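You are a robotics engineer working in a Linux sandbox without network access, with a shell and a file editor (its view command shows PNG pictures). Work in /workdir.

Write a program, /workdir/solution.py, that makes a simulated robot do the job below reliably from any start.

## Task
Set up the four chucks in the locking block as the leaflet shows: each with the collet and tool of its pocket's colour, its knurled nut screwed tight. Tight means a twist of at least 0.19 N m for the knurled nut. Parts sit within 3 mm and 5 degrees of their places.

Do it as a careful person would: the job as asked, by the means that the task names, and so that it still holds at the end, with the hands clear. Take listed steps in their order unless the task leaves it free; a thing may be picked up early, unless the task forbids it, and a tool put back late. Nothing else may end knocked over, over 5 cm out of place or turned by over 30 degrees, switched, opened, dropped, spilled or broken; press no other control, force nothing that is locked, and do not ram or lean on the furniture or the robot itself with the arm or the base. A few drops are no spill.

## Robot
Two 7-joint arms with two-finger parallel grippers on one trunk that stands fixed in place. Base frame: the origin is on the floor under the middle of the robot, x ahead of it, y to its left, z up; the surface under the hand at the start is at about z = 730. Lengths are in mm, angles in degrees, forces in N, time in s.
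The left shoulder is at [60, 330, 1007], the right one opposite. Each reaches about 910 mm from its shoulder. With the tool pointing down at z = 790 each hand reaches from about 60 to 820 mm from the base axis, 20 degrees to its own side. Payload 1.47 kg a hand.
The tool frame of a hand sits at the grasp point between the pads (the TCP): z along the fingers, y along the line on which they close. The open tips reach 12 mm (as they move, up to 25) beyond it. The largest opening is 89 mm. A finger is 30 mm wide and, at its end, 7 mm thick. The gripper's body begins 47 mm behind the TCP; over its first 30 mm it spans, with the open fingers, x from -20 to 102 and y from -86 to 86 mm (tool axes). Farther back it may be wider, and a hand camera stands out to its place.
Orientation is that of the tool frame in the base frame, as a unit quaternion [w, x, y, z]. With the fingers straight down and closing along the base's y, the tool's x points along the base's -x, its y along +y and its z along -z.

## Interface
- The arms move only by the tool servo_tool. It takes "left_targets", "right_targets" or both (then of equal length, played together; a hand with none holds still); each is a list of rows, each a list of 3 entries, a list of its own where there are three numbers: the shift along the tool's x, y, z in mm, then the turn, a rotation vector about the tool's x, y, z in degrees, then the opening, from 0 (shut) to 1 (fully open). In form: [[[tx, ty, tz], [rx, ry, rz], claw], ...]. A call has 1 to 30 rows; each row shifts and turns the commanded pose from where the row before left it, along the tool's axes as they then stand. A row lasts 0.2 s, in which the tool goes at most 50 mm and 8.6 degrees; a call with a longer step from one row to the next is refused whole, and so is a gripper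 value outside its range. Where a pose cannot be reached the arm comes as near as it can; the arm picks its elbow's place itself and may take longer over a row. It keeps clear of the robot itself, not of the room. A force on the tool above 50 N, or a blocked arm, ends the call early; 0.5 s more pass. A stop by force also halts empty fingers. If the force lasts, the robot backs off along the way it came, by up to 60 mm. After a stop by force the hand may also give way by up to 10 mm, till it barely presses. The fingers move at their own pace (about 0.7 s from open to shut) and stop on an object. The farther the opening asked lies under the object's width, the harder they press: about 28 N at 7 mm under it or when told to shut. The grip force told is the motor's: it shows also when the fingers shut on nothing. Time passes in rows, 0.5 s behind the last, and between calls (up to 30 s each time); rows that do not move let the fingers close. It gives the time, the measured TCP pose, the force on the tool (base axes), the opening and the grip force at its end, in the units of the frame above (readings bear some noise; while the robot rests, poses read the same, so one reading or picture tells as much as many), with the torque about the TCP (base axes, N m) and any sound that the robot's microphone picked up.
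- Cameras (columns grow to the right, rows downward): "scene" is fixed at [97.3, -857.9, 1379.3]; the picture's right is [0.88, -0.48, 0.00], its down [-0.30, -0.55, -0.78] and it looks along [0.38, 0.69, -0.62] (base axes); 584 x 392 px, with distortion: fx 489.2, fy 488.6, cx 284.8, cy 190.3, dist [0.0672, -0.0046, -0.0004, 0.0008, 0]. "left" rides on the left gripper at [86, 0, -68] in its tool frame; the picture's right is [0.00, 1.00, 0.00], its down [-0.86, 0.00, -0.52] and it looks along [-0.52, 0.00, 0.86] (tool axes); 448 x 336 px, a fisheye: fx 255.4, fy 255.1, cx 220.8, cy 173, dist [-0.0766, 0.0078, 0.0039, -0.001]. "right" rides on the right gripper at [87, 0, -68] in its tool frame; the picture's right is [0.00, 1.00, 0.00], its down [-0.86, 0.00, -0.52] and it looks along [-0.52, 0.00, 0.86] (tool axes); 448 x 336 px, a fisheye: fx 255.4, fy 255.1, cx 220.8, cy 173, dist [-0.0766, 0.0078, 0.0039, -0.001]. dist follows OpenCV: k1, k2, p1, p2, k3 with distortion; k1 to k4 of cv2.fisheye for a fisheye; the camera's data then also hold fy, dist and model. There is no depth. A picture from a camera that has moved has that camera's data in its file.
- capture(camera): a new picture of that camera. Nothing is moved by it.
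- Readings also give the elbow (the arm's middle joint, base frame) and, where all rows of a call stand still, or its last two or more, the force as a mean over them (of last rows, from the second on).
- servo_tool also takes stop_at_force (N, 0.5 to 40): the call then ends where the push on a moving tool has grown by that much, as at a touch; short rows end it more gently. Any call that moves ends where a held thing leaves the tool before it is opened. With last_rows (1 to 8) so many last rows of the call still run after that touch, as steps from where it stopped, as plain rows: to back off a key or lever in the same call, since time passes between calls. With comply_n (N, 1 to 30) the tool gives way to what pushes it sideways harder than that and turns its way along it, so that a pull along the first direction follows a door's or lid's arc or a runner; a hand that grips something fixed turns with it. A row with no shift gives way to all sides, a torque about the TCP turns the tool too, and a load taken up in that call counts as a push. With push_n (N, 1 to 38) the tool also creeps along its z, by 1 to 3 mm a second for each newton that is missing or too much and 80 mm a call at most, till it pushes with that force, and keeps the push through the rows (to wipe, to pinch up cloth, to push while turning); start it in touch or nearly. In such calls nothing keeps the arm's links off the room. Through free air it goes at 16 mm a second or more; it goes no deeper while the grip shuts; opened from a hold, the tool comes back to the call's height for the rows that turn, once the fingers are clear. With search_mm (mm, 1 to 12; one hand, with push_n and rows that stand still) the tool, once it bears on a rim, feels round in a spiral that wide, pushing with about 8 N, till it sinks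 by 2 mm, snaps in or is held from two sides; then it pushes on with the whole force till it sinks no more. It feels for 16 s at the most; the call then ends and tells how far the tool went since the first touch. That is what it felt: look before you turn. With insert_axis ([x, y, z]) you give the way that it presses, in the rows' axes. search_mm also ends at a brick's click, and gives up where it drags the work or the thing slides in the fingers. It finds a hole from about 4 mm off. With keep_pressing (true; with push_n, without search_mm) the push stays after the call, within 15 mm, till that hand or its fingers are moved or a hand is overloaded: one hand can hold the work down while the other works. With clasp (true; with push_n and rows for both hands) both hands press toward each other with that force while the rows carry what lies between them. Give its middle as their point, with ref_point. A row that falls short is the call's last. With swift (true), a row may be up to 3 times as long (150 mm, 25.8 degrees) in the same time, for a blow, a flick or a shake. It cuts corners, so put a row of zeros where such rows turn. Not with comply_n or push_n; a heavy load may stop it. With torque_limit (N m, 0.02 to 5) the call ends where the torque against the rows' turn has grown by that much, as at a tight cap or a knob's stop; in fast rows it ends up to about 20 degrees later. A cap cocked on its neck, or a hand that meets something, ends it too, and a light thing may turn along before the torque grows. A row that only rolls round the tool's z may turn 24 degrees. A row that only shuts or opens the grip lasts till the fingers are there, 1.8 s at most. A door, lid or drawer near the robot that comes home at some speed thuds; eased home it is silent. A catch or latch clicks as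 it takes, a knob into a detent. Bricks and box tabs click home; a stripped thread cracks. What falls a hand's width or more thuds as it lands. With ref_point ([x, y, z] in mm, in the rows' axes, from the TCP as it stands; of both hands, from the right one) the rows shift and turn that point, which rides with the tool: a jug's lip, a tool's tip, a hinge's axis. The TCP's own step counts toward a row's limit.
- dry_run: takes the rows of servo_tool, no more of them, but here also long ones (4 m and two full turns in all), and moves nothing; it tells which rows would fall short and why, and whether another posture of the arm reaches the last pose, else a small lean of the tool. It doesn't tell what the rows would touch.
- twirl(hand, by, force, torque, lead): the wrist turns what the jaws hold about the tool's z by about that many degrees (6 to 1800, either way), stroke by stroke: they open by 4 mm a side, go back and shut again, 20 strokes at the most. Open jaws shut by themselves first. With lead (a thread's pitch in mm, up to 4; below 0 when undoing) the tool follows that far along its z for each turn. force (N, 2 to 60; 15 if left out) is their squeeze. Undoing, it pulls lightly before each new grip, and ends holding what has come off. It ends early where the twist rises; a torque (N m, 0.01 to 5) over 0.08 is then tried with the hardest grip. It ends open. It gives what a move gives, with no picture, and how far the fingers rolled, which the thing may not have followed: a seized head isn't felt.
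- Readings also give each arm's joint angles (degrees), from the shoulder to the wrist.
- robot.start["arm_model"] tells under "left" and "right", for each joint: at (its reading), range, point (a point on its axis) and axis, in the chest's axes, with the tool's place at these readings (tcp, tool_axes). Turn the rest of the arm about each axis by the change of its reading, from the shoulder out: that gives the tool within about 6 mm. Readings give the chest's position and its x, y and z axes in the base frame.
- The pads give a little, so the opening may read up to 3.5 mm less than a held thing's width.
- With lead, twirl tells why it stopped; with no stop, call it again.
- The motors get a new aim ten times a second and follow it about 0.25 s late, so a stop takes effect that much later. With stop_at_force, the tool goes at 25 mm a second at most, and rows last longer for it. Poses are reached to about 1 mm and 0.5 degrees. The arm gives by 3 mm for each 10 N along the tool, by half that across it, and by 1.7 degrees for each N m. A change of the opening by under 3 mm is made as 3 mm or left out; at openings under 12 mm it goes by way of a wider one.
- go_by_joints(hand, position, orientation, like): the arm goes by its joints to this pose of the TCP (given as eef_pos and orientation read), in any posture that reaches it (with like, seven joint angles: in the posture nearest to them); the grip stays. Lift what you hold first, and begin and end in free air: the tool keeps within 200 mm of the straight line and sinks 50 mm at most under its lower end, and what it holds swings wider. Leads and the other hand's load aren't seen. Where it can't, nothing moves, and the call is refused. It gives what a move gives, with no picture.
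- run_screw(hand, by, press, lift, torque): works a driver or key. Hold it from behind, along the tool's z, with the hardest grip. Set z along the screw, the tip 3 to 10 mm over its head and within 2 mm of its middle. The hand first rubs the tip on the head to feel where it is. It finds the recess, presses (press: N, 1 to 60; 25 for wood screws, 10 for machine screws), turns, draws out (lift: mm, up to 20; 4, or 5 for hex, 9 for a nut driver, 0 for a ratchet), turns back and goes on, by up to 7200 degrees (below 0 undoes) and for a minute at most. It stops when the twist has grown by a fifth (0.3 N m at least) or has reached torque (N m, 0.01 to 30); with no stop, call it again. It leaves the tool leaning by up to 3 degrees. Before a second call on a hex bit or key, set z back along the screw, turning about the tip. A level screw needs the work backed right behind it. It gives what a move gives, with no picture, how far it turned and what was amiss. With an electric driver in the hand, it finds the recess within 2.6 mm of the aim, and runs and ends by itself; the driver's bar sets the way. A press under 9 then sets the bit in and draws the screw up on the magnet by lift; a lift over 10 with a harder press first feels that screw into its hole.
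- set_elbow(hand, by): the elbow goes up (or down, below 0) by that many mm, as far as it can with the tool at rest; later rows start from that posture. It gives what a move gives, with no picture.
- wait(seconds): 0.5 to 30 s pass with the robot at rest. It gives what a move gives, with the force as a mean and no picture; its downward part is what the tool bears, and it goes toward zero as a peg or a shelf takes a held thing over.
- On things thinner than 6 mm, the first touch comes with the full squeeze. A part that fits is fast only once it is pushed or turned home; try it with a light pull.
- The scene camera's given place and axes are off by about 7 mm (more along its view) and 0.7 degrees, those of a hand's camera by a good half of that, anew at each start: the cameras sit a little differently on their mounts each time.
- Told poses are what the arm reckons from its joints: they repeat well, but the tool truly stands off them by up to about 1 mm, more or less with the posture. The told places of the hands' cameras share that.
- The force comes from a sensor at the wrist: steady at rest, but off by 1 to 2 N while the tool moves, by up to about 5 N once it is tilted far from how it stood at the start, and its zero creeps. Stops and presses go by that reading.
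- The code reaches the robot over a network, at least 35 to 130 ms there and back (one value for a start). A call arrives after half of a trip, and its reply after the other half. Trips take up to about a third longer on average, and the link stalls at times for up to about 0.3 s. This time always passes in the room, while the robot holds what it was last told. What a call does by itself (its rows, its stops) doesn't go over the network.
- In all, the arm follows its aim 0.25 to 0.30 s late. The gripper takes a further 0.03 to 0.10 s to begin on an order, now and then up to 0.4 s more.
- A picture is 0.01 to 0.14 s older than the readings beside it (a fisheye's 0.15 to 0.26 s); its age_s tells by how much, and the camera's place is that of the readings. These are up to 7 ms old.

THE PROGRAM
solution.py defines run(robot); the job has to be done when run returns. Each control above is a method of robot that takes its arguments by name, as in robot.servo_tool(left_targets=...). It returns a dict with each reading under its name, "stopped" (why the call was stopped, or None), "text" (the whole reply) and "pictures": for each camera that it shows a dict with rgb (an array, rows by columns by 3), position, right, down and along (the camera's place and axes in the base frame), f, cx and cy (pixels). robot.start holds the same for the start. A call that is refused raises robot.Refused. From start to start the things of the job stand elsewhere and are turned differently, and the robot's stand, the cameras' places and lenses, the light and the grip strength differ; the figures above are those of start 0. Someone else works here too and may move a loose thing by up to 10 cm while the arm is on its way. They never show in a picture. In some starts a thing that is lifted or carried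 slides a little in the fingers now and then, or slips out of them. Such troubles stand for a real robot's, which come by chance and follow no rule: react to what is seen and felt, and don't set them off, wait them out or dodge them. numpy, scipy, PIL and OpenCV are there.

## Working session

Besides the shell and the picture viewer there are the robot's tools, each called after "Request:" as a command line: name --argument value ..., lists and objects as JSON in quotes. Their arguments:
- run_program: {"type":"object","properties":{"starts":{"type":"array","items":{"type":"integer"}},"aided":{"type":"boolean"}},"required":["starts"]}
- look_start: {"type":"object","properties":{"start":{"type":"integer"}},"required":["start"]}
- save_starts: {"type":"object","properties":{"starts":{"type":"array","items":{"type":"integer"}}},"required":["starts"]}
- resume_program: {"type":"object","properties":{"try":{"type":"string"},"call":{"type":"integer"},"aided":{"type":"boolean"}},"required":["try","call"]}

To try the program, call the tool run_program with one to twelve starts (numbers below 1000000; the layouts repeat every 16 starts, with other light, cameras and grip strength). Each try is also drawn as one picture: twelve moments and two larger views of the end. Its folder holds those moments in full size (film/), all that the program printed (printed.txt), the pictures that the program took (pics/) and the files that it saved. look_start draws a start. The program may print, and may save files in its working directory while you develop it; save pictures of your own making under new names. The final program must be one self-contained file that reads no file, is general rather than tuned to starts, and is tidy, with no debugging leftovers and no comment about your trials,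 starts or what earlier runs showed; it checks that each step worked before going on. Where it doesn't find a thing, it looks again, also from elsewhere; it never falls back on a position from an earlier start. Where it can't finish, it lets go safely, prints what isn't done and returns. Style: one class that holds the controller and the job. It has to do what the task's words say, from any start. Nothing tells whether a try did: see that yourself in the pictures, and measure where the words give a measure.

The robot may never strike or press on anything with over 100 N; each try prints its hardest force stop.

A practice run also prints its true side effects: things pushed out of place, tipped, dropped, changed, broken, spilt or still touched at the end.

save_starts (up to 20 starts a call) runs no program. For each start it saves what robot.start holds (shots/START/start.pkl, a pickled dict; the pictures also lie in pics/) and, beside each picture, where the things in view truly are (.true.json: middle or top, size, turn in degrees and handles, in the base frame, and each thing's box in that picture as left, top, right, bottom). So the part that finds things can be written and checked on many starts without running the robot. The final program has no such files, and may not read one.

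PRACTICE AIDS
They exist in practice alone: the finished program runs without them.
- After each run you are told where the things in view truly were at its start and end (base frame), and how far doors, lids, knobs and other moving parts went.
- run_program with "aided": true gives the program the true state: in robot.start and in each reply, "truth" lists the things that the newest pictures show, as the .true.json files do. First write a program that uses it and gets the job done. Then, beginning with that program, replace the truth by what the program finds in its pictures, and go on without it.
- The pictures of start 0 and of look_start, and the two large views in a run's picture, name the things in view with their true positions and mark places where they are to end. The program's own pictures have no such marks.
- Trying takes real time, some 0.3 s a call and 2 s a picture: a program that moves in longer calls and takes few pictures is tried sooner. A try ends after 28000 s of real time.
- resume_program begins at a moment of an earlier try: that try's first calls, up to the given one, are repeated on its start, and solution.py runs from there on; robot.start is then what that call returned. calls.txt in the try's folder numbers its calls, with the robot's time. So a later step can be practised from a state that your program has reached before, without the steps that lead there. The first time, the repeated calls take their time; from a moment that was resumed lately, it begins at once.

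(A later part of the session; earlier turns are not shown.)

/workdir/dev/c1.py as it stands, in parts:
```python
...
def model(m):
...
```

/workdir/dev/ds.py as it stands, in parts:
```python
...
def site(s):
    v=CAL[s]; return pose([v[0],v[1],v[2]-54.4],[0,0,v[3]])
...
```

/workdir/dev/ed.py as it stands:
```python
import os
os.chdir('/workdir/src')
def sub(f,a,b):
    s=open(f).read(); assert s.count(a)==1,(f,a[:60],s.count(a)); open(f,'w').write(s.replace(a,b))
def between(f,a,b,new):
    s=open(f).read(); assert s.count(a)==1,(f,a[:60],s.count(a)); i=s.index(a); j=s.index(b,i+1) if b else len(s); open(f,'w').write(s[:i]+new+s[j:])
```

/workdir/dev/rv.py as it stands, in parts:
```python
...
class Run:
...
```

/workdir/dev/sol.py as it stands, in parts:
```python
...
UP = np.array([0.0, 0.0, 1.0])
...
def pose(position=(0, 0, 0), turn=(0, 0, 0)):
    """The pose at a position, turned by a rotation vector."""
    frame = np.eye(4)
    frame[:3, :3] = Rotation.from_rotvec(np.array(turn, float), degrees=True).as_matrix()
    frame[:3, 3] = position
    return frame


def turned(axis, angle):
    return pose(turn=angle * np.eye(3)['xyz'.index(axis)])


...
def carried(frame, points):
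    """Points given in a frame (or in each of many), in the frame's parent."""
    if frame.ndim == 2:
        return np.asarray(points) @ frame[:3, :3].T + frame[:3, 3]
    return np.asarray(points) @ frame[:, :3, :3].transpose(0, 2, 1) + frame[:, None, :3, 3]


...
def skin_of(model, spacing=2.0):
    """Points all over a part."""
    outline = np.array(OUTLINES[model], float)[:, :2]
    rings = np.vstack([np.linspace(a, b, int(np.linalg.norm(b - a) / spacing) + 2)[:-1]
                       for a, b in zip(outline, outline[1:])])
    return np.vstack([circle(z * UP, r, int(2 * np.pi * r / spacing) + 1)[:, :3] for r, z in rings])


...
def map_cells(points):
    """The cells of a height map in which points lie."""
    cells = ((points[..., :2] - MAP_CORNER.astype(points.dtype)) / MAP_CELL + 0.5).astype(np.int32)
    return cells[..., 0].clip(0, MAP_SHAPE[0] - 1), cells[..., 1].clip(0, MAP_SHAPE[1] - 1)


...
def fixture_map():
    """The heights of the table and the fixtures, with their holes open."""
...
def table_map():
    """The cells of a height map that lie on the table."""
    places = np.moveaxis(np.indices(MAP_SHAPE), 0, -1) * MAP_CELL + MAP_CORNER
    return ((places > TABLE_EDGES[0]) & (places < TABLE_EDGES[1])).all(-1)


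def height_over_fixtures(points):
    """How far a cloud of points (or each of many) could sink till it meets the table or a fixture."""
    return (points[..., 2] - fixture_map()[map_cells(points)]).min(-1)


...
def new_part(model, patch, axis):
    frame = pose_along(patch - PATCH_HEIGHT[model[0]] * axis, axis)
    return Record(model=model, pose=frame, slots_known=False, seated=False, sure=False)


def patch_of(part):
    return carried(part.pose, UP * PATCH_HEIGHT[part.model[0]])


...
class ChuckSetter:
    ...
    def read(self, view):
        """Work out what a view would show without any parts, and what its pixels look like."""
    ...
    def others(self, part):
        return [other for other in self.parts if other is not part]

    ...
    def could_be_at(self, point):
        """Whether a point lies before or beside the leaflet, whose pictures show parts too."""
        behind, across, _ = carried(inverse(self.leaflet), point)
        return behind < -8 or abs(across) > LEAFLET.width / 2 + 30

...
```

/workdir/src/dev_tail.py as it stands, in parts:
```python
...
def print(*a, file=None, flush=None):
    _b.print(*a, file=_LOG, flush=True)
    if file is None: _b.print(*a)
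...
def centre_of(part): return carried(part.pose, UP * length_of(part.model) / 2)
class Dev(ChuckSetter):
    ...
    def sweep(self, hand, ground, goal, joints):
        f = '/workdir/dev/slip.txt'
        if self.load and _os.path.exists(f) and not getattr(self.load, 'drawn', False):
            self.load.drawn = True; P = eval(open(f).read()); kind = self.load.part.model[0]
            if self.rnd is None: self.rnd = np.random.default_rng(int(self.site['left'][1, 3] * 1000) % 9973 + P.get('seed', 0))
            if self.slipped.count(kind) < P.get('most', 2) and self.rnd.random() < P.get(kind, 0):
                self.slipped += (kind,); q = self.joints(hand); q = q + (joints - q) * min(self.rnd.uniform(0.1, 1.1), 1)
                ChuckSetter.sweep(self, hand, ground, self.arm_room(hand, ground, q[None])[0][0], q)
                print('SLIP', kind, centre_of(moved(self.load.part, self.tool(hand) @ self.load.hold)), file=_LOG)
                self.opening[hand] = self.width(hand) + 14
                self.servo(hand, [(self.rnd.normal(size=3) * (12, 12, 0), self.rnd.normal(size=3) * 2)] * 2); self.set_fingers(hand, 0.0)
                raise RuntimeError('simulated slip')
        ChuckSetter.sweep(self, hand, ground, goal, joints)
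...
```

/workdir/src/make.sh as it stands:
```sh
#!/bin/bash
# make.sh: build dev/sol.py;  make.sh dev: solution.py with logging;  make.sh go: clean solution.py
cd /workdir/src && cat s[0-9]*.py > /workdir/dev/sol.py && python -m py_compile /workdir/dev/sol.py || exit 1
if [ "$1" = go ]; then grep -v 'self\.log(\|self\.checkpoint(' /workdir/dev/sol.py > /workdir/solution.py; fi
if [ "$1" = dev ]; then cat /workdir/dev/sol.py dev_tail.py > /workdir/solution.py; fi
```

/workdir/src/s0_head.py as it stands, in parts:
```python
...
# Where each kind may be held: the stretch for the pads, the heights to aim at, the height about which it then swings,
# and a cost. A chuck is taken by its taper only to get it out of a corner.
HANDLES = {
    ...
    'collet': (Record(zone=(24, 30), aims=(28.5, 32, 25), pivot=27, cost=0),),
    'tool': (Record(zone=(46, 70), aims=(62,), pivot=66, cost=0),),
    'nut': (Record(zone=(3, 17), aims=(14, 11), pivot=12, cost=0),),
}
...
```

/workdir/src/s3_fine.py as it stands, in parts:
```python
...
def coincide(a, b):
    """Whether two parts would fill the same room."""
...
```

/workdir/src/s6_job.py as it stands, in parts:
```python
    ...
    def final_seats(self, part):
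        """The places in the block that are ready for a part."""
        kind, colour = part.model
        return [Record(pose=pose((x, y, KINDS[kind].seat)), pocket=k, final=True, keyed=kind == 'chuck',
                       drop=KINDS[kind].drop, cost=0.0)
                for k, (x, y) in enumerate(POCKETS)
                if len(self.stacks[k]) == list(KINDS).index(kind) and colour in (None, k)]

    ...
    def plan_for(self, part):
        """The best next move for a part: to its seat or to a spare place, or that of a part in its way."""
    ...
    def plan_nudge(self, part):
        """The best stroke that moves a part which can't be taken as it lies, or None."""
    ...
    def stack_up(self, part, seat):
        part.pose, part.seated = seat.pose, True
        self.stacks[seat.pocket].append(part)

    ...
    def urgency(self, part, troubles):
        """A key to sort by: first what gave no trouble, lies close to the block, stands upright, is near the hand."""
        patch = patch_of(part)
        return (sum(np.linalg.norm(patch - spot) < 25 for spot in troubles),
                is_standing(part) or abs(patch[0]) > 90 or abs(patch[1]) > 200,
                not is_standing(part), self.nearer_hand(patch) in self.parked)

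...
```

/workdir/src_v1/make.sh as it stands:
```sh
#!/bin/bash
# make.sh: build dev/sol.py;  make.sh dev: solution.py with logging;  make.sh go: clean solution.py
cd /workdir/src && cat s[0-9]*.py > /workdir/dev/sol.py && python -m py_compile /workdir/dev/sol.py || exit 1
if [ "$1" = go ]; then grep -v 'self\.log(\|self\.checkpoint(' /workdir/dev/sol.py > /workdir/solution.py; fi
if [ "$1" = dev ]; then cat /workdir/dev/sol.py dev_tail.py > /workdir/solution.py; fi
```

```bash
cd /workdir/runs; for f in 01[89]*/log.txt 02*/log.txt; do grep -B3 -E "STOP.*left the tool|has left the fingers" $f | grep -E "shut|hold|left the|SLIP|plan" | cut -c1-150 | sed "s|^|${f:0:11} |"; done
```

```text
020_start11 #277 t446 shut green collet: w 23.0 g 28
020_start11 #280 t448 hold green collet: mv [-0.1 -0.3 -0.1] rot [-0.1  0.   0. ] err [ 0.3 -1.2  0.1] tilt 0.2/0 0.75 0.71
020_start11    #281 STOP servo_tool: stopped in row 4 (left hand): the held thing left the tool; the commanded pose is now the measured one
020_start12 #125 t230 shut chuck: w 30.9 g 28
020_start12 #128 t232 hold chuck: mv [-0.5 -0.4 -0.7] rot [ 0.5 -0.1  0.1] err [ 1.2 -0.9  2.2] tilt 0.7/1 spin -0.2 0.63 0.42
020_start12    #130 STOP go_by_joints: stopped (left hand): the held thing left the tool; the commanded pose is now the measured one
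020_start12 #157 t276 shut chuck: w 30.9 g 28
020_start12 #160 t278 hold chuck: mv [-0.  -0.3  0. ] rot [ 0.6 -0.  -0.1] err [ 1.5 -0.7  1.4] tilt 0.3/0 spin 0.1 0.69 0.69
020_start12    #162 STOP go_by_joints: stopped (left hand): the held thing left the tool; the commanded pose is now the measured one
022_start4/ #534 t828 shut green collet: w 23.0 g 28
022_start4/ #537 t830 hold green collet: mv [0.1 0.1 0.1] rot [0.  0.  0.3] err [-1.1  0.2  1.6] tilt 82.2/82 0.55 0.50
022_start4/    #538 STOP servo_tool: stopped in row 2 (left hand): the held thing left the tool; the commanded pose is now the measured one
022_start9/ #131 t242 shut chuck: w 32.0 g 28
022_start9/ #134 t244 hold chuck: mv [-0.6 -0.1 -0.3] rot [ 0.   0.  -0.1] err [ 0.3 -0.   2.2] tilt 0.3/1 spin -0.3 0.55 0.48
022_start9/    #135 STOP servo_tool: stopped in row 3 (left hand): the held thing left the tool; the commanded pose is now the measured one
022_start9/ #733 t1168 shut red collet: w 23.2 g 28
022_start9/    #734 STOP servo_tool: stopped in row 3 (left hand): the held thing left the tool; the commanded pose is now the measured one
023_start13 #451 t666 shut blue tool: w 11.5 g 28
023_start13    #452 STOP servo_tool: stopped in row 4 (right hand): the held thing left the tool; the commanded pose is now the measured one
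023_start13 #590 t848 shut nut: w 41.2 g 28
023_start13 #593 t851 hold nut: mv [0.  0.2 0. ] rot [0. 0. 0.] err [-0.1 -0.2 -0.9] tilt 0.1/0 0.45
023_start13    #594 STOP servo_tool: stopped in row 4 (right hand): the held thing left the tool; the commanded pose is now the measured one
023_start13 #652 t933 shut nut: w 41.5 g 28
023_start13 #655 t935 hold nut: mv [0.9 0.2 0.2] rot [0.  0.1 0. ] err [-0.3 -0.4 -0.3] tilt 0.1/0 0.57
023_start13    #656 STOP servo_tool: stopped in row 5 (right hand): the held thing left the tool; the commanded pose is now the measured one
023_start14 #377 t534 shut green collet: w 23.1 g 28
023_start14 #380 t536 hold green collet: mv [ 0.2 -0.1  1.9] rot [ 0.   0.7 -0. ] err [ 0.9 -1.1  0.5] tilt 0.8/0 0.58
023_start14    #381 STOP servo_tool: stopped in row 3 (left hand): the held thing left the tool; the commanded pose is now the measured one
023_start22 #206 t315 shut chuck: w 30.9 g 28
023_start22 #209 t317 hold chuck: mv [-0.6  0.3 -0.2] rot [-0.   0.   0.5] err [ 0.9 -0.7  0.7] tilt 0.1/0 spin -0.6 0.73
023_start22    #210 STOP servo_tool: stopped in row 3 (left hand): the held thing left the tool; the commanded pose is now the measured one
```

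```bash
cd /workdir/dev; cat > n6.py <<'E'
# coverage of the planner for dropped parts
from rv import *
import glob,time,collections
kind=sys.argv[1]; rnd=np.random.default_rng(int(sys.argv[2])); N=int(sys.argv[3]); runs=sorted(glob.glob('/workdir/runs/023*')); C=collections.Counter()
while sum(C.values())<N:
    d=rnd.choice(runs); J=Run(d,kind).J; J.failures=[]
    p=rnd.choice([p for p in J.parts if p.model[0]==kind]); yaw=rnd.uniform(0,360)
    tilt={'chuck':rnd.choice([100,76]),'collet':83,'tool':90,'nut':rnd.choice([90,180])}[kind]
    c=patch_of(p)+np.append(rnd.normal(size=2)*50,0)
    q=new_part(p.model,c,carried(turned('z',yaw)@turned('y',tilt),UP)); q.pose[2,3]-=height_over_fixtures(carried(q.pose,skin_of(p.model)))
    sk=carried(q.pose,skin_of(p.model)); low=sk[:,2].min()
    if not(abs(low)<0.5 or abs(low+12)<0.5) or any(coincide(q,o) for o in J.others(p)) or not table_map()[map_cells(sk)].all() or not all(J.could_be_at(x) for x in sk[::50]): continue
    if fixture_map()[map_cells(sk.mean(0))]>low+1 or fixture_map()[map_cells(sk.mean(0))]<low-1: continue
    p.pose=q.pose; p.slots_known=kind=='chuck'; out=[]; res='loop'; at=centre_of(p).round(); t=time.time()
    for k in range(5):
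        m=J.plan_for(p)
        if m is None:
            s=J.plan_nudge(p); res='nudge' if s else 'NONE'; break
        out.append('%s%s c%.0f s%d'%('' if m.part is p else 'clear ',m.hand[0],m.cost,m.slant))
        if m.seat.final: res='ok%d'%(k+1); break
        m.part.pose=m.seat.pose
    C[res]+=1
    if res[:2]!='ok' or k>2: print(d[-11:],'site',J.site['left'][:2,3].round(),p.model,'at',at,'axis',q.pose[:3,2].round(1),res,out,'%.0fs'%(time.time()-t),flush=True)
print(kind,dict(C))
E
(OMP_NUM_THREADS=1 python n6.py chuck 0 60 > o0.txt; OMP_NUM_THREADS=1 python n6.py tool 0 50 >> o0.txt) & (OMP_NUM_THREADS=1 python n6.py collet 0 50 > o1.txt; OMP_NUM_THREADS=1 python n6.py nut 0 40 >> o1.txt); wait; cat o0.txt o1.txt
```

```text
023_start22 site [ 540. -121.] ('chuck', None) at [ 93. 221.  26.] axis [-0.   1.  -0.2] nudge ['clear l c7 s0'] 2s
023_start13 site [589. -70.] ('chuck', None) at [ 20. 389.  26.] axis [-1.   0.1 -0.2] nudge [] 1s
chuck {'ok1': 34, 'ok2': 22, 'ok3': 2, 'nudge': 2}
023_start20 site [488.  30.] ('tool', 2) at [  81. -247.    5.] axis [-0.4  0.9  0. ] nudge [] 2s
023_start14 site [490.  29.] ('tool', 2) at [  73. -325.    5.] axis [0.1 1.  0. ] nudge [] 2s
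023_start14 site [490.  29.] ('tool', 0) at [ -14. -371.    3.] axis [ 0.2 -1.   0. ] nudge ['clear r c20 s0'] 5s
023_start12 site [540. -71.] ('tool', 2) at [ -77. -237.    5.] axis [1.  0.3 0. ] nudge [] 3s
023_start21 site [640.  79.] ('tool', 2) at [ -27. -260.    5.] axis [-0.9 -0.4  0. ] nudge [] 3s
023_start12 site [540. -71.] ('tool', 1) at [  55. -382.    4.] axis [0.7 0.7 0. ] nudge ['clear r c25 s0'] 4s
023_start15 site [ 639. -121.] ('tool', 1) at [  70. -368.    4.] axis [-0.5 -0.9  0. ] nudge ['clear r c14 s0'] 4s
023_start22 site [ 540. -121.] ('tool', 2) at [ 114. -236.    5.] axis [-0.9 -0.4  0. ] nudge [] 2s
023_start10 site [ 540. -121.] ('tool', 1) at [ 107. -308.    4.] axis [-0.5 -0.9  0. ] nudge ['clear r c7 s0'] 3s
023_start20 site [488.  30.] ('tool', 2) at [   4. -325.    5.] axis [ 0.2 -1.   0. ] nudge [] 2s
023_start15 site [ 639. -121.] ('tool', 2) at [   4. -283.    5.] axis [0.2 1.  0. ] nudge [] 2s
023_start13 site [589. -70.] ('tool', 2) at [  97. -326.    5.] axis [-0.5 -0.9  0. ] nudge [] 2s
023_start21 site [640.  79.] ('tool', 3) at [  78. -155.    6.] axis [-0.1  1.   0. ] nudge [] 2s
023_start12 site [540. -71.] ('tool', 0) at [ 103. -331.    3.] axis [-0.7  0.7  0. ] nudge [] 3s
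023_start14 site [490.  29.] ('tool', 2) at [   7. -203.    5.] axis [-0.1  1.   0. ] nudge [] 2s
023_start22 site [ 540. -121.] ('tool', 2) at [ -31. -234.    5.] axis [ 0.8 -0.6  0. ] nudge [] 2s
023_start12 site [540. -71.] ('tool', 0) at [ -12. -234.    3.] axis [0.6 0.8 0. ] nudge [] 3s
023_start21 site [640.  79.] ('tool', 3) at [  -8. -220.    6.] axis [ 0.2 -1.   0. ] nudge [] 4s
tool {'ok1': 26, 'nudge': 18, 'ok2': 6}
023_start10 site [ 540. -121.] ('collet', 0) at [-19. 394.  12.] axis [ 1.  -0.1  0.1] nudge [] 3s
023_start13 site [589. -70.] ('collet', 2) at [-55. 395.  12.] axis [-1.  -0.1  0.1] nudge [] 3s
023_start15 site [ 639. -121.] ('collet', 1) at [222. 290.  -0.] axis [0.1 1.  0.1] NONE [] 6s
023_start21 site [640.  79.] ('collet', 3) at [150. 312.  -1.] axis [-0.1  1.   0.1] nudge [] 3s
collet {'ok1': 40, 'ok2': 6, 'nudge': 3, 'NONE': 1}
023_start21 site [640.  79.] ('nut', None) at [ 84. -28.  11.] axis [ 0. -0. -1.] ok4 ['l c61 s-165', 'r c59 s-120', 'l c30 s60', 'l c3 s0'] 9s
023_start20 site [488.  30.] ('nut', None) at [ -11. -191.   11.] axis [-0.  0. -1.] nudge [] 5s
nut {'ok2': 11, 'ok3': 27, 'ok4': 1, 'nudge': 1}
```

```bash
cd /workdir/dev; cat > p.py <<'E'
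s=open('n6.py').read()
s=s.replace("""    for k in range(5):
""","""    J.parked={'right'}
    for o in sorted([o for o in J.parts if o.model[0]==kind],key=lambda o:J.urgency(o,[])):
        if o is p: break
        seats=J.final_seats(o); J.stack_up(o,seats[rnd.integers(len(seats))])
    for k in range(5):
""")
open('n6.py','w').write(s)
E
python p.py; (OMP_NUM_THREADS=1 python n6.py tool 1 70 > o0.txt) & (OMP_NUM_THREADS=1 python n6.py collet 1 40 > o1.txt; OMP_NUM_THREADS=1 python n6.py nut 1 30 >> o1.txt; OMP_NUM_THREADS=1 python n6.py chuck 1 50 >> o1.txt); wait; cat o0.txt o1.txt
```

```text
Still running in the background as job /tmp/bash_jobs.1000/99ef08a91c68 (pid 6967).
```

```bash
cd /workdir/dev; cat o0.txt o1.txt
```

```text
023_start20 site [488.  30.] ('tool', 2) at [  70. -206.    5.] axis [ 0. -1.  0.] nudge [] 3s
023_start13 site [589. -70.] ('tool', 1) at [  83. -351.    4.] axis [-0.  1.  0.] nudge [] 4s
023_start14 site [490.  29.] ('tool', 2) at [  72. -123.    5.] axis [-0.1 -1.   0. ] nudge [] 3s
023_start15 site [ 639. -121.] ('tool', 2) at [  73. -194.    5.] axis [-0.2  1.   0. ] nudge [] 3s
023_start14 site [490.  29.] ('tool', 2) at [ 179. -212.   -7.] axis [1.  0.1 0. ] nudge [] 2s
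023_start22 site [ 540. -121.] ('tool', 2) at [  82. -253.    5.] axis [-0.6  0.8  0. ] nudge [] 2s
023_start14 site [490.  29.] ('tool', 2) at [  64. -317.    5.] axis [-0. -1.  0.] nudge [] 2s
023_start14 site [490.  29.] ('tool', 3) at [  84. -186.    6.] axis [-0.7  0.7  0. ] nudge [] 3s
023_start21 site [640.  79.] ('tool', 3) at [  74. -173.    6.] axis [-0.2 -1.   0. ] nudge [] 2s
023_start14 site [490.  29.] ('tool', 3) at [   1. -283.    6.] axis [0.2 1.  0. ] nudge [] 2s
023_start14 site [490.  29.] ('tool', 2) at [  12. -197.    5.] axis [0.1 1.  0. ] NONE [] 2s
023_start22 site [ 540. -121.] ('tool', 2) at [  -4. -283.    5.] axis [0.6 0.8 0. ] nudge [] 2s
023_start22 site [ 540. -121.] ('tool', 3) at [  89. -182.    6.] axis [ 1. -0.  0.] nudge [] 3s
023_start22 site [ 540. -121.] ('tool', 2) at [ 121. -174.    5.] axis [ 0.7 -0.7  0. ] nudge [] 3s
023_start20 site [488.  30.] ('tool', 2) at [  78. -225.    5.] axis [-0.4 -0.9  0. ] nudge [] 2s
023_start15 site [ 639. -121.] ('tool', 2) at [ 145. -241.   -7.] axis [ 0.2 -1.   0. ] NONE [] 2s
023_start21 site [640.  79.] ('tool', 2) at [  -1. -326.    5.] axis [ 0.2 -1.   0. ] nudge ['clear r c7 s0'] 4s
tool {'ok1': 51, 'nudge': 15, 'ok2': 2, 'NONE': 2}
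023_start10 site [ 540. -121.] ('collet', 3) at [163. -98.  -1.] axis [-0.2  1.   0.1] nudge [] 4s
023_start22 site [ 540. -121.] ('collet', 2) at [-109.  339.   12.] axis [ 0.1 -1.   0.1] nudge [] 3s
023_start21 site [640.  79.] ('collet', 0) at [-79. 180.  12.] axis [1.  0.1 0.1] nudge [] 3s
collet {'ok2': 2, 'ok1': 35, 'nudge': 3}
nut {'ok3': 22, 'ok2': 8}
023_start14 site [490.  29.] ('chuck', None) at [116. 177.  22.] axis [-1.   0.1  0.2] nudge [] 3s
023_start12 site [540. -71.] ('chuck', None) at [-109.  326.   22.] axis [ 0.  -1.   0.2] nudge [] 1s
023_start22 site [ 540. -121.] ('chuck', None) at [ 92. 324.  22.] axis [ 0.  -1.   0.2] nudge [] 3s
chuck {'ok1': 28, 'ok2': 18, 'nudge': 3, 'ok3': 1}
```

```bash
cd /workdir/dev; cat > p.py <<'E'
from ed import *
sub('s0_head.py',"""    'tool': (Record(zone=(46, 70), aims=(62,), pivot=66, cost=0),),""","""    'tool': (Record(zone=(46, 70), aims=(62,), pivot=66, cost=0),
             Record(zone=(2, 36), aims=(38, 16), pivot=27, cost=25)),""")
sub('s0_head.py',"A chuck is taken by its taper only to get it out of a corner.","A chuck's taper and a tool's shank serve only to get it out of a corner.")
E
python p.py; ../src/make.sh; (OMP_NUM_THREADS=1 timeout 500 python n6.py tool 1 40 > o0.txt) & (OMP_NUM_THREADS=1 timeout 500 python n6.py tool 2 40 > o1.txt); wait; cat o0.txt o1.txt
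```

```text
023_start20 site [488.  30.] ('tool', 2) at [  70. -206.    5.] axis [ 0. -1.  0.] nudge [] 2s
023_start14 site [490.  29.] ('tool', 2) at [  72. -123.    5.] axis [-0.1 -1.   0. ] nudge [] 3s
023_start15 site [ 639. -121.] ('tool', 2) at [  73. -194.    5.] axis [-0.2  1.   0. ] nudge [] 3s
023_start14 site [490.  29.] ('tool', 2) at [ 179. -212.   -7.] axis [1.  0.1 0. ] nudge [] 2s
023_start14 site [490.  29.] ('tool', 2) at [  64. -317.    5.] axis [-0. -1.  0.] nudge [] 2s
023_start14 site [490.  29.] ('tool', 2) at [  12. -197.    5.] axis [0.1 1.  0. ] NONE [] 1s
tool {'ok1': 28, 'nudge': 5, 'ok2': 6, 'NONE': 1}
023_start21 site [640.  79.] ('tool', 3) at [  62. -158.    6.] axis [-0.8 -0.7  0. ] NONE [] 2s
023_start15 site [ 639. -121.] ('tool', 3) at [  68. -178.    6.] axis [-0.1  1.   0. ] nudge [] 2s
tool {'ok1': 31, 'ok2': 7, 'NONE': 1, 'nudge': 1}
```

```bash
cd /workdir; cat dev/slip.off; echo "dict(chuck=.3,collet=.3,tool=.4,nut=.3,most=1,seed=1)" > dev/slip.txt; sed -i 's/min(self.rnd.uniform(0.1, 1.1), 1)/self.rnd.uniform(0.15, 1) ** 2/' src/dev_tail.py; src/make.sh dev
```

```text
dict(chuck=0.4,collet=0.5,tool=0.5,nut=0.5,most=2)
```

Request:
run_program --starts '[16,17,18,19,23,24,25,27]' --aided true

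```text
start 16: the program ran to its end; ended at 1424 s after 826 calls; force stops 0; side effects: none; picture: runs/024_start16/film.png
truly, at the start (base frame, mm): collet chuck middle [378.0, 18.0, 788.0], turned -18.0 degrees; red collet middle [304.0, 209.0, 759.0], turned 66.0 degrees; twist drill middle [529.0, -375.0, 788.0], turned -90.0 degrees; collet chuck middle [306.0, 266.0, 788.0], turned 93.0 degrees; yellow collet middle [387.0, -202.0, 759.0], turned 56.0 degrees; reamer middle [529.0, -425.0, 789.0], turned -90.0 degrees; collet chuck middle [320.0, -81.0, 788.0], turned 142.0 degrees; green collet middle [373.0, 130.0, 759.0], turned -14.0 degrees; edge finder middle [529.0, -325.0, 781.0], turned -90.0 degrees; collet chuck middle [591.0, 55.0, 788.0], turned 125.0 degrees; blue collet middle [601.0, 140.0, 759.0], turned 23.0 degrees; spot drill middle [529.0, -275.0, 783.0], turned -90.0 degrees; knurled nut middle [330.0, -189.0, 753.0], turned 13.0 degrees; knurled nut middle [591.0, -179.0, 753.0], turned -54.0 degrees; knurled nut middle [321.0, -466.0, 753.0], turned -29.0 degrees; knurled nut middle [450.0, -269.0, 753.0], turned 124.0 degrees
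truly, at the end (base frame, mm): collet chuck middle [489.0, -108.0, 794.0], turned -88.0 degrees; red collet middle [488.0, 43.0, 835.0], turned 65.0 degrees; twist drill middle [488.0, 43.0, 864.0], turned -63.0 degrees; collet chuck middle [489.0, 42.0, 794.0], turned 89.0 degrees; yellow collet middle [489.0, -32.0, 835.0], turned 56.0 degrees; reamer middle [489.0, -32.0, 865.0], turned -82.0 degrees; collet chuck middle [489.0, -183.0, 794.0], turned 89.0 degrees; green collet middle [489.0, -108.0, 835.0], turned -68.0 degrees; edge finder middle [489.0, -107.0, 857.0], turned -76.0 degrees; collet chuck middle [489.0, -33.0, 794.0], turned 88.0 degrees; blue collet middle [489.0, -182.0, 835.0], turned -117.0 degrees; spot drill middle [489.0, -182.0, 859.0], turned -78.0 degrees; knurled nut middle [489.0, -108.0, 841.0], turned 10.0 degrees; knurled nut middle [489.0, 42.0, 841.0], turned -45.0 degrees; knurled nut middle [489.0, -33.0, 841.0], turned 28.0 degrees; knurled nut middle [489.0, -183.0, 841.0], turned -155.0 degrees
   #141 heard thud
Trouble: simulated slip
   #346 STOP go_by_joints: stopped (left hand): the held thing left the tool; the commanded pose is now the measured one
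   #346 heard thud
Trouble: a move ended early: stopped (left hand): the held thing left the tool; the commanded pose is now the measured one
Trouble: simulated slip
   #775 STOP twirl: the twist at the wrist rose to the torque asked for
   #792 STOP twirl: the twist at the wrist rose to the torque asked for
   #808 STOP twirl: the twist at the wrist rose to the torque asked for
   #822 STOP twirl: the twist at the wrist rose to the torque asked for
All four chucks are set up and their nuts are tight.
real 1345 s

start 17: the program ran to its end; ended at 1456 s after 840 calls; force stops 0; side effects: none; picture: runs/024_start17/film.png
truly, at the start (base frame, mm): collet chuck middle [380.0, 328.0, 788.0], turned 146.0 degrees; red collet middle [400.0, -43.0, 759.0], turned -76.0 degrees; twist drill middle [579.0, -375.0, 788.0], turned -90.0 degrees; collet chuck middle [338.0, 50.0, 776.0], turned -127.0 degrees; yellow collet middle [420.0, 34.0, 759.0], turned -99.0 degrees; reamer middle [579.0, -425.0, 789.0], turned -90.0 degrees; collet chuck middle [609.0, 376.0, 753.0], turned 179.0 degrees; green collet middle [617.0, 49.0, 759.0], turned -88.0 degrees; edge finder middle [579.0, -325.0, 781.0], turned -90.0 degrees; collet chuck middle [450.0, -125.0, 788.0], turned 31.0 degrees; blue collet middle [635.0, 129.0, 759.0], turned -36.0 degrees; spot drill middle [579.0, -275.0, 783.0], turned -90.0 degrees; knurled nut middle [531.0, -296.0, 753.0], turned -103.0 degrees; knurled nut middle [677.0, -355.0, 750.0], turned -106.0 degrees; knurled nut middle [383.0, -427.0, 753.0], turned -117.0 degrees; knurled nut middle [535.0, -409.0, 753.0], turned -158.0 degrees
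truly, at the end (base frame, mm): collet chuck middle [539.0, -183.0, 794.0], turned -90.0 degrees; red collet middle [540.0, 42.0, 835.0], turned -72.0 degrees; twist drill middle [540.0, 42.0, 864.0], turned -60.0 degrees; collet chuck middle [539.0, -33.0, 794.0], turned -88.0 degrees; yellow collet middle [540.0, -33.0, 835.0], turned -100.0 degrees; reamer middle [540.0, -33.0, 865.0], turned -60.0 degrees; collet chuck middle [539.0, -108.0, 794.0], turned 92.0 degrees; green collet middle [540.0, -108.0, 835.0], turned -110.0 degrees; edge finder middle [540.0, -108.0, 857.0], turned -75.0 degrees; collet chuck middle [539.0, 42.0, 794.0], turned 91.0 degrees; blue collet middle [539.0, -182.0, 835.0], turned -67.0 degrees; spot drill middle [539.0, -183.0, 859.0], turned -93.0 degrees; knurled nut middle [539.0, -183.0, 841.0], turned -89.0 degrees; knurled nut middle [539.0, -33.0, 841.0], turned -77.0 degrees; knurled nut middle [539.0, -108.0, 841.0], turned -88.0 degrees; knurled nut middle [539.0, 42.0, 841.0], turned -135.0 degrees
   #285 heard thud
Trouble: simulated slip
   #799 STOP twirl: the twist at the wrist rose to the torque asked for
   #810 STOP twirl: the twist at the wrist rose to the torque asked for
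   #821 STOP twirl: the twist at the wrist rose to the torque asked for
   #836 STOP twirl: the twist at the wrist rose to the torque asked for
All four chucks are set up and their nuts are tight.
real 1339 s

start 18: the program ran to its end; ended at 1439 s after 778 calls; force stops 0; side effects: none; picture: runs/024_start18/film.png
truly, at the start (base frame, mm): collet chuck middle [373.0, 394.0, 776.0], turned 22.0 degrees; red collet middle [287.0, 385.0, 747.0], turned -128.0 degrees; twist drill middle [529.0, -325.0, 788.0], turned -90.0 degrees; collet chuck middle [423.0, 430.0, 751.0], turned 45.0 degrees; yellow collet middle [286.0, 260.0, 747.0], turned -25.0 degrees; reamer middle [529.0, -375.0, 789.0], turned -90.0 degrees; collet chuck middle [581.0, 122.0, 788.0], turned 179.0 degrees; green collet middle [329.0, 12.0, 759.0], turned -137.0 degrees; edge finder middle [529.0, -275.0, 781.0], turned -90.0 degrees; collet chuck middle [608.0, 351.0, 788.0], turned 123.0 degrees; blue collet middle [315.0, 174.0, 759.0], turned -73.0 degrees; spot drill middle [529.0, -225.0, 783.0], turned -90.0 degrees; knurled nut middle [419.0, -336.0, 753.0], turned 12.0 degrees; knurled nut middle [288.0, -65.0, 749.0], turned 127.0 degrees; knurled nut middle [401.0, -68.0, 753.0], turned 15.0 degrees; knurled nut middle [584.0, -261.0, 753.0], turned -174.0 degrees
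truly, at the end (base frame, mm): collet chuck middle [489.0, 17.0, 794.0], turned 90.0 degrees; red collet middle [489.0, 92.0, 835.0], turned 146.0 degrees; twist drill middle [489.0, 92.0, 864.0], turned -46.0 degrees; collet chuck middle [489.0, -58.0, 794.0], turned -89.0 degrees; yellow collet middle [489.0, 17.0, 835.0], turned -26.0 degrees; reamer middle [488.0, 17.0, 865.0], turned -62.0 degrees; collet chuck middle [489.0, -133.0, 794.0], turned 92.0 degrees; green collet middle [489.0, -58.0, 835.0], turned -138.0 degrees; edge finder middle [489.0, -58.0, 857.0], turned -74.0 degrees; collet chuck middle [489.0, 92.0, 794.0], turned 92.0 degrees; blue collet middle [488.0, -133.0, 835.0], turned -66.0 degrees; spot drill middle [488.0, -134.0, 859.0], turned -91.0 degrees; knurled nut middle [489.0, -58.0, 841.0], turned 42.0 degrees; knurled nut middle [489.0, 17.0, 841.0], turned -1.0 degrees; knurled nut middle [489.0, 92.0, 841.0], turned -118.0 degrees; knurled nut middle [489.0, -133.0, 841.0], turned -174.0 degrees
Trouble: simulated slip
Trouble: simulated slip
   #734 STOP twirl: the twist at the wrist rose to the torque asked for
   #744 STOP twirl: the twist at the wrist rose to the torque asked for
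   #759 STOP twirl: the twist at the wrist rose to the torque asked for
   #773 STOP twirl: the twist at the wrist rose to the torque asked for
All four chucks are set up and their nuts are tight.
real 1287 s

start 19: the program ran to its end; ended at 1966 s after 1136 calls; force stops 0; side effects: none; picture: runs/024_start19/film.png
truly, at the start (base frame, mm): collet chuck middle [675.0, -43.0, 788.0], turned -162.0 degrees; red collet middle [458.0, -132.0, 759.0], turned -99.0 degrees; twist drill middle [629.0, -425.0, 788.0], turned -90.0 degrees; collet chuck middle [428.0, 271.0, 788.0], turned 154.0 degrees; yellow collet middle [419.0, -21.0, 759.0], turned -90.0 degrees; reamer middle [629.0, -475.0, 789.0], turned -90.0 degrees; collet chuck middle [539.0, 125.0, 791.0], turned -90.0 degrees; green collet middle [686.0, 118.0, 759.0], turned 15.0 degrees; edge finder middle [629.0, -375.0, 781.0], turned -90.0 degrees; collet chuck middle [610.0, 62.0, 786.0], turned 180.0 degrees; blue collet middle [715.0, 20.0, 759.0], turned 84.0 degrees; spot drill middle [629.0, -325.0, 783.0], turned -90.0 degrees; knurled nut middle [684.0, -165.0, 753.0], turned -53.0 degrees; knurled nut middle [387.0, -140.0, 749.0], turned 80.0 degrees; knurled nut middle [442.0, -508.0, 753.0], turned 61.0 degrees; knurled nut middle [440.0, -227.0, 753.0], turned 113.0 degrees
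truly, at the end (base frame, mm): collet chuck middle [588.0, -233.0, 794.0], turned -91.0 degrees; red collet middle [589.0, -9.0, 835.0], turned -128.0 degrees; twist drill middle [589.0, -9.0, 864.0], turned -71.0 degrees; collet chuck middle [589.0, -83.0, 794.0], turned 90.0 degrees; yellow collet middle [589.0, -84.0, 835.0], turned -87.0 degrees; reamer middle [589.0, -84.0, 865.0], turned -61.0 degrees; collet chuck middle [589.0, -158.0, 794.0], turned -89.0 degrees; green collet middle [589.0, -158.0, 835.0], turned -1.0 degrees; edge finder middle [589.0, -158.0, 857.0], turned -76.0 degrees; collet chuck middle [589.0, -8.0, 794.0], turned -89.0 degrees; blue collet middle [588.0, -233.0, 835.0], turned 73.0 degrees; spot drill middle [589.0, -234.0, 859.0], turned -94.0 degrees; knurled nut middle [588.0, -233.0, 841.0], turned -99.0 degrees; knurled nut middle [589.0, -83.0, 841.0], turned -91.0 degrees; knurled nut middle [589.0, -8.0, 841.0], turned 116.0 degrees; knurled nut middle [589.0, -158.0, 841.0], turned 112.0 degrees
   #231 STOP go_by_joints: stopped (right hand): the held thing left the tool; the commanded pose is now the measured one
Trouble: a move ended early: stopped (right hand): the held thing left the tool; the commanded pose is now the measured one
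   #266 STOP servo_tool: stopped in row 6 (right hand): the held thing left the tool; the commanded pose is now the measured one
Trouble: a move ended early: stopped in row 6 (right hand): the held thing left the tool; the commanded pose is now the measured one
   #341 heard thud
Trouble: simulated slip
Trouble: simulated slip
Trouble: the green collet is no longer where it was
   #871 heard thud
Trouble: simulated slip
   #910 STOP servo_tool: stopped in row 3 (right hand): the held thing left the tool; the commanded pose is now the measured one
Trouble: a move ended early: stopped in row 3 (right hand): the held thing left the tool; the commanded pose is now the measured one
   #911 STOP servo_tool: stopped in row 3 (right hand): the held thing left the tool; the commanded pose is now the measured one
Trouble: a move ended early: stopped in row 3 (right hand): the held thing left the tool; the commanded pose is now the measured one
   #991 STOP servo_tool: stopped in row 4 (right hand): the arm was blocked (arm near the robot's body); the commanded pose is now the measured one
Trouble: a move ended early: stopped in row 4 (right hand): the arm was blocked (arm near the robot's body); the commanded pose is now the measured one
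Trouble: the right arm falls short of its goal
   #1100 STOP twirl: the twist at the wrist rose to the torque asked for
   #1112 STOP twirl: the twist at the wrist rose to the torque asked for
   #1122 STOP twirl: the twist at the wrist rose to the torque asked for
   #1132 STOP twirl: the twist at the wrist rose to the torque asked for
All four chucks are set up and their nuts are tight.
real 1730 s

start 23: the program ran to its end; ended at 2528 s after 1594 calls; force stops 0; side effects: none; picture: runs/024_start23/film.png
truly, at the start (base frame, mm): collet chuck middle [742.0, 327.0, 788.0], turned 10.0 degrees; red collet middle [427.0, 370.0, 741.0], turned 144.0 degrees; twist drill middle [679.0, -275.0, 788.0], turned -90.0 degrees; collet chuck middle [706.0, 426.0, 788.0], turned -142.0 degrees; yellow collet middle [531.0, 254.0, 759.0], turned 28.0 degrees; reamer middle [679.0, -325.0, 789.0], turned -90.0 degrees; collet chuck middle [589.0, 275.0, 791.0], turned -90.0 degrees; green collet middle [544.0, 441.0, 747.0], turned 115.0 degrees; edge finder middle [679.0, -225.0, 781.0], turned -90.0 degrees; collet chuck middle [747.0, 35.0, 788.0], turned -118.0 degrees; blue collet middle [556.0, -20.0, 759.0], turned 145.0 degrees; spot drill middle [679.0, -175.0, 783.0], turned -90.0 degrees; knurled nut middle [451.0, 32.0, 753.0], turned 55.0 degrees; knurled nut middle [492.0, -94.0, 753.0], turned 45.0 degrees; knurled nut middle [759.0, -310.0, 753.0], turned 161.0 degrees; knurled nut middle [579.0, -256.0, 753.0], turned -26.0 degrees
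truly, at the end (base frame, mm): collet chuck middle [639.0, -83.0, 794.0], turned 92.0 degrees; twist drill middle [640.0, 142.0, 864.0], turned 106.0 degrees; collet chuck middle [639.0, 142.0, 794.0], turned -88.0 degrees; yellow collet middle [638.0, 67.0, 835.0], turned 143.0 degrees; reamer middle [638.0, 67.0, 865.0], turned -144.0 degrees; collet chuck middle [639.0, -8.0, 794.0], turned -92.0 degrees; green collet middle [639.0, -8.0, 835.0], turned 81.0 degrees; edge finder middle [639.0, -8.0, 857.0], turned -78.0 degrees; collet chuck middle [639.0, 67.0, 794.0], turned -88.0 degrees; blue collet middle [639.0, -83.0, 835.0], turned 42.0 degrees; spot drill middle [639.0, -82.0, 859.0], turned -89.0 degrees; knurled nut middle [639.0, -8.0, 841.0], turned 55.0 degrees; knurled nut middle [639.0, -83.0, 841.0], turned 46.0 degrees; knurled nut middle [639.0, 67.0, 841.0], turned -167.0 degrees; knurled nut middle [639.0, 142.0, 841.0], turned 19.0 degrees
Trouble: simulated slip
Trouble: the chuck does not go into its place
Trouble: the chuck does not go into its place
   #696 heard thud
Trouble: simulated slip
Trouble: simulated slip
Trouble: the red tool does not go into its place
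Trouble: the red tool does not go into its place
   #1174 heard thud
   #1375 heard thud
Trouble: simulated slip
   #1549 STOP twirl: the twist at the wrist rose to the torque asked for
   #1563 STOP twirl: the twist at the wrist rose to the torque asked for
   #1573 STOP twirl: the twist at the wrist rose to the torque asked for
   #1588 STOP twirl: the twist at the wrist rose to the torque asked for
All four chucks are set up and their nuts are tight.
real 2232 s

start 24: the program ran to its end; ended at 2219 s after 1387 calls; force stops 0; side effects: none; picture: runs/024_start24/film.png
truly, at the start (base frame, mm): collet chuck middle [469.0, 376.0, 788.0], turned 78.0 degrees; red collet middle [602.0, 90.0, 759.0], turned 72.0 degrees; twist drill middle [529.0, -325.0, 788.0], turned -90.0 degrees; collet chuck middle [414.0, 144.0, 763.0], turned 150.0 degrees; yellow collet middle [562.0, -32.0, 759.0], turned 25.0 degrees; reamer middle [529.0, -375.0, 789.0], turned -90.0 degrees; collet chuck middle [404.0, 28.0, 788.0], turned -107.0 degrees; green collet middle [371.0, 348.0, 759.0], turned -169.0 degrees; edge finder middle [529.0, -275.0, 781.0], turned -90.0 degrees; collet chuck middle [667.0, 467.0, 751.0], turned 120.0 degrees; blue collet middle [387.0, 255.0, 759.0], turned 153.0 degrees; spot drill middle [529.0, -225.0, 783.0], turned -90.0 degrees; knurled nut middle [337.0, -127.0, 753.0], turned 11.0 degrees; knurled nut middle [345.0, -238.0, 753.0], turned 63.0 degrees; knurled nut middle [467.0, -259.0, 753.0], turned 115.0 degrees; knurled nut middle [338.0, -407.0, 753.0], turned -162.0 degrees
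truly, at the end (base frame, mm): collet chuck middle [489.0, -58.0, 794.0], turned 90.0 degrees; red collet middle [489.0, 92.0, 835.0], turned 151.0 degrees; twist drill middle [488.0, 92.0, 864.0], turned -52.0 degrees; collet chuck middle [489.0, -133.0, 794.0], turned 90.0 degrees; yellow collet middle [488.0, 18.0, 835.0], turned 22.0 degrees; reamer middle [488.0, 17.0, 865.0], turned -64.0 degrees; collet chuck middle [489.0, 92.0, 794.0], turned -90.0 degrees; edge finder middle [489.0, -58.0, 857.0], turned -76.0 degrees; collet chuck middle [489.0, 17.0, 794.0], turned 92.0 degrees; spot drill middle [488.0, -133.0, 859.0], turned -92.0 degrees; knurled nut middle [489.0, -58.0, 841.0], turned 13.0 degrees; knurled nut middle [489.0, -133.0, 841.0], turned 62.0 degrees; knurled nut middle [489.0, 17.0, 841.0], turned -106.0 degrees; knurled nut middle [489.0, 92.0, 841.0], turned -103.0 degrees
Trouble: simulated slip
   #389 heard thud
Trouble: simulated slip
   #475 STOP go_by_joints: stopped (left hand): the held thing left the tool; the commanded pose is now the measured one
Trouble: a move ended early: stopped (left hand): the held thing left the tool; the commanded pose is now the measured one
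   #517 STOP servo_tool: stopped in row 4 (right hand): the held thing left the tool; the commanded pose is now the measured one
Trouble: a move ended early: stopped in row 4 (right hand): the held thing left the tool; the commanded pose is now the measured one
   #756 heard thud
Trouble: simulated slip
   #933 heard thud
Trouble: simulated slip
Trouble: the nut does not go into its place
Trouble: the nut does not go into its place
   #1341 STOP twirl: the twist at the wrist rose to the torque asked for
   #1357 STOP twirl: the twist at the wrist rose to the torque asked for
   #1371 STOP twirl: the twist at the wrist rose to the torque asked for
   #1383 STOP twirl: the twist at the wrist rose to the torque asked for
All four chucks are set up and their nuts are tight.
real 1939 s

start 25: the program ran to its end; ended at 1679 s after 953 calls; force stops 0; side effects: none; picture: runs/024_start25/film.png
truly, at the start (base frame, mm): collet chuck middle [516.0, 24.0, 788.0], turned -41.0 degrees; red collet middle [458.0, -45.0, 759.0], turned 119.0 degrees; twist drill middle [679.0, -375.0, 788.0], turned -90.0 degrees; collet chuck middle [759.0, 260.0, 788.0], turned -45.0 degrees; yellow collet middle [691.0, 345.0, 747.0], turned -152.0 degrees; reamer middle [679.0, -425.0, 789.0], turned -90.0 degrees; collet chuck middle [549.0, 319.0, 788.0], turned -117.0 degrees; green collet middle [434.0, 151.0, 747.0], turned -25.0 degrees; edge finder middle [679.0, -325.0, 781.0], turned -90.0 degrees; collet chuck middle [719.0, 47.0, 788.0], turned -94.0 degrees; blue collet middle [528.0, 184.0, 759.0], turned -50.0 degrees; spot drill middle [679.0, -275.0, 783.0], turned -90.0 degrees; knurled nut middle [543.0, -107.0, 753.0], turned 143.0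 degrees; knurled nut middle [506.0, -412.0, 753.0], turned -150.0 degrees; knurled nut middle [596.0, -478.0, 750.0], turned -25.0 degrees; knurled nut middle [454.0, -243.0, 753.0], turned 150.0 degrees
truly, at the end (base frame, mm): collet chuck middle [639.0, -33.0, 794.0], turned -88.0 degrees; red collet middle [639.0, 42.0, 835.0], turned 130.0 degrees; twist drill middle [639.0, 42.0, 864.0], turned -60.0 degrees; collet chuck middle [639.0, -108.0, 794.0], turned -89.0 degrees; yellow collet middle [638.0, -33.0, 835.0], turned 172.0 degrees; reamer middle [638.0, -33.0, 865.0], turned -75.0 degrees; collet chuck middle [639.0, 42.0, 794.0], turned -88.0 degrees; green collet middle [639.0, -108.0, 835.0], turned -35.0 degrees; edge finder middle [639.0, -108.0, 857.0], turned -75.0 degrees; collet chuck middle [639.0, -183.0, 794.0], turned 91.0 degrees; blue collet middle [639.0, -182.0, 835.0], turned -35.0 degrees; spot drill middle [639.0, -182.0, 859.0], turned -78.0 degrees; knurled nut middle [639.0, -108.0, 841.0], turned 81.0 degrees; knurled nut middle [639.0, -183.0, 841.0], turned -135.0 degrees; knurled nut middle [639.0, -33.0, 841.0], turned 73.0 degrees; knurled nut middle [639.0, 42.0, 841.0], turned 116.0 degrees
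Trouble: simulated slip
Trouble: simulated slip
   #754 heard thud
Trouble: simulated slip
   #899 STOP twirl: the twist at the wrist rose to the torque asked for
   #914 STOP twirl: the twist at the wrist rose to the torque asked for
   #929 STOP twirl: the twist at the wrist rose to the torque asked for
   #947 STOP twirl: the twist at the wrist rose to the torque asked for
All four chucks are set up and their nuts are tight.
real 1441 s

start 27: the program ran to its end; ended at 2043 s after 1234 calls; force stops 0; side effects: none; picture: runs/024_start27/film.png
truly, at the start (base frame, mm): collet chuck middle [439.0, 410.0, 791.0], turned -90.0 degrees; red collet middle [306.0, 93.0, 759.0], turned -174.0 degrees; twist drill middle [529.0, -225.0, 788.0], turned -90.0 degrees; collet chuck middle [479.0, 500.0, 754.0], turned -169.0 degrees; yellow collet middle [279.0, 210.0, 741.0], turned 73.0 degrees; reamer middle [529.0, -275.0, 789.0], turned -90.0 degrees; collet chuck middle [450.0, 490.0, 776.0], turned -76.0 degrees; green collet middle [381.0, 189.0, 759.0], turned 55.0 degrees; edge finder middle [529.0, -175.0, 781.0], turned -90.0 degrees; collet chuck middle [608.0, 361.0, 788.0], turned 67.0 degrees; blue collet middle [379.0, 72.0, 759.0], turned -109.0 degrees; spot drill middle [529.0, -125.0, 783.0], turned -90.0 degrees; knurled nut middle [602.0, -116.0, 753.0], turned 173.0 degrees; knurled nut middle [459.0, -182.0, 753.0], turned -49.0 degrees; knurled nut middle [352.0, -138.0, 753.0], turned -21.0 degrees; knurled nut middle [287.0, -287.0, 748.0], turned -167.0 degrees
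truly, at the end (base frame, mm): collet chuck middle [489.0, 117.0, 794.0], turned -92.0 degrees; red collet middle [489.0, 193.0, 835.0], turned -160.0 degrees; twist drill middle [489.0, 193.0, 864.0], turned -63.0 degrees; collet chuck middle [489.0, -33.0, 794.0], turned 92.0 degrees; yellow collet middle [488.0, 117.0, 835.0], turned -76.0 degrees; reamer middle [488.0, 117.0, 865.0], turned -63.0 degrees; collet chuck middle [489.0, 42.0, 794.0], turned -88.0 degrees; green collet middle [489.0, 42.0, 835.0], turned 71.0 degrees; edge finder middle [489.0, 42.0, 857.0], turned -74.0 degrees; collet chuck middle [489.0, 192.0, 794.0], turned 90.0 degrees; blue collet middle [490.0, -32.0, 835.0], turned 31.0 degrees; spot drill middle [490.0, -32.0, 859.0], turned -159.0 degrees; knurled nut middle [489.0, 192.0, 841.0], turned 147.0 degrees; knurled nut middle [489.0, 42.0, 841.0], turned -46.0 degrees; knurled nut middle [489.0, -33.0, 841.0], turned -17.0 degrees; knurled nut middle [489.0, 117.0, 841.0], turned 161.0 degrees
Trouble: simulated slip
   #689 heard thud
Trouble: simulated slip
   #855 heard thud
Trouble: simulated slip
   #1077 heard thud
Trouble: simulated slip
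   #1193 STOP twirl: the twist at the wrist rose to the torque asked for
   #1204 STOP twirl: the twist at the wrist rose to the torque asked for
   #1216 STOP twirl: the twist at the wrist rose to the torque asked for
   #1228 STOP twirl: the twist at the wrist rose to the torque asked for
All four chucks are set up and their nuts are tight.
real 1776 s
```

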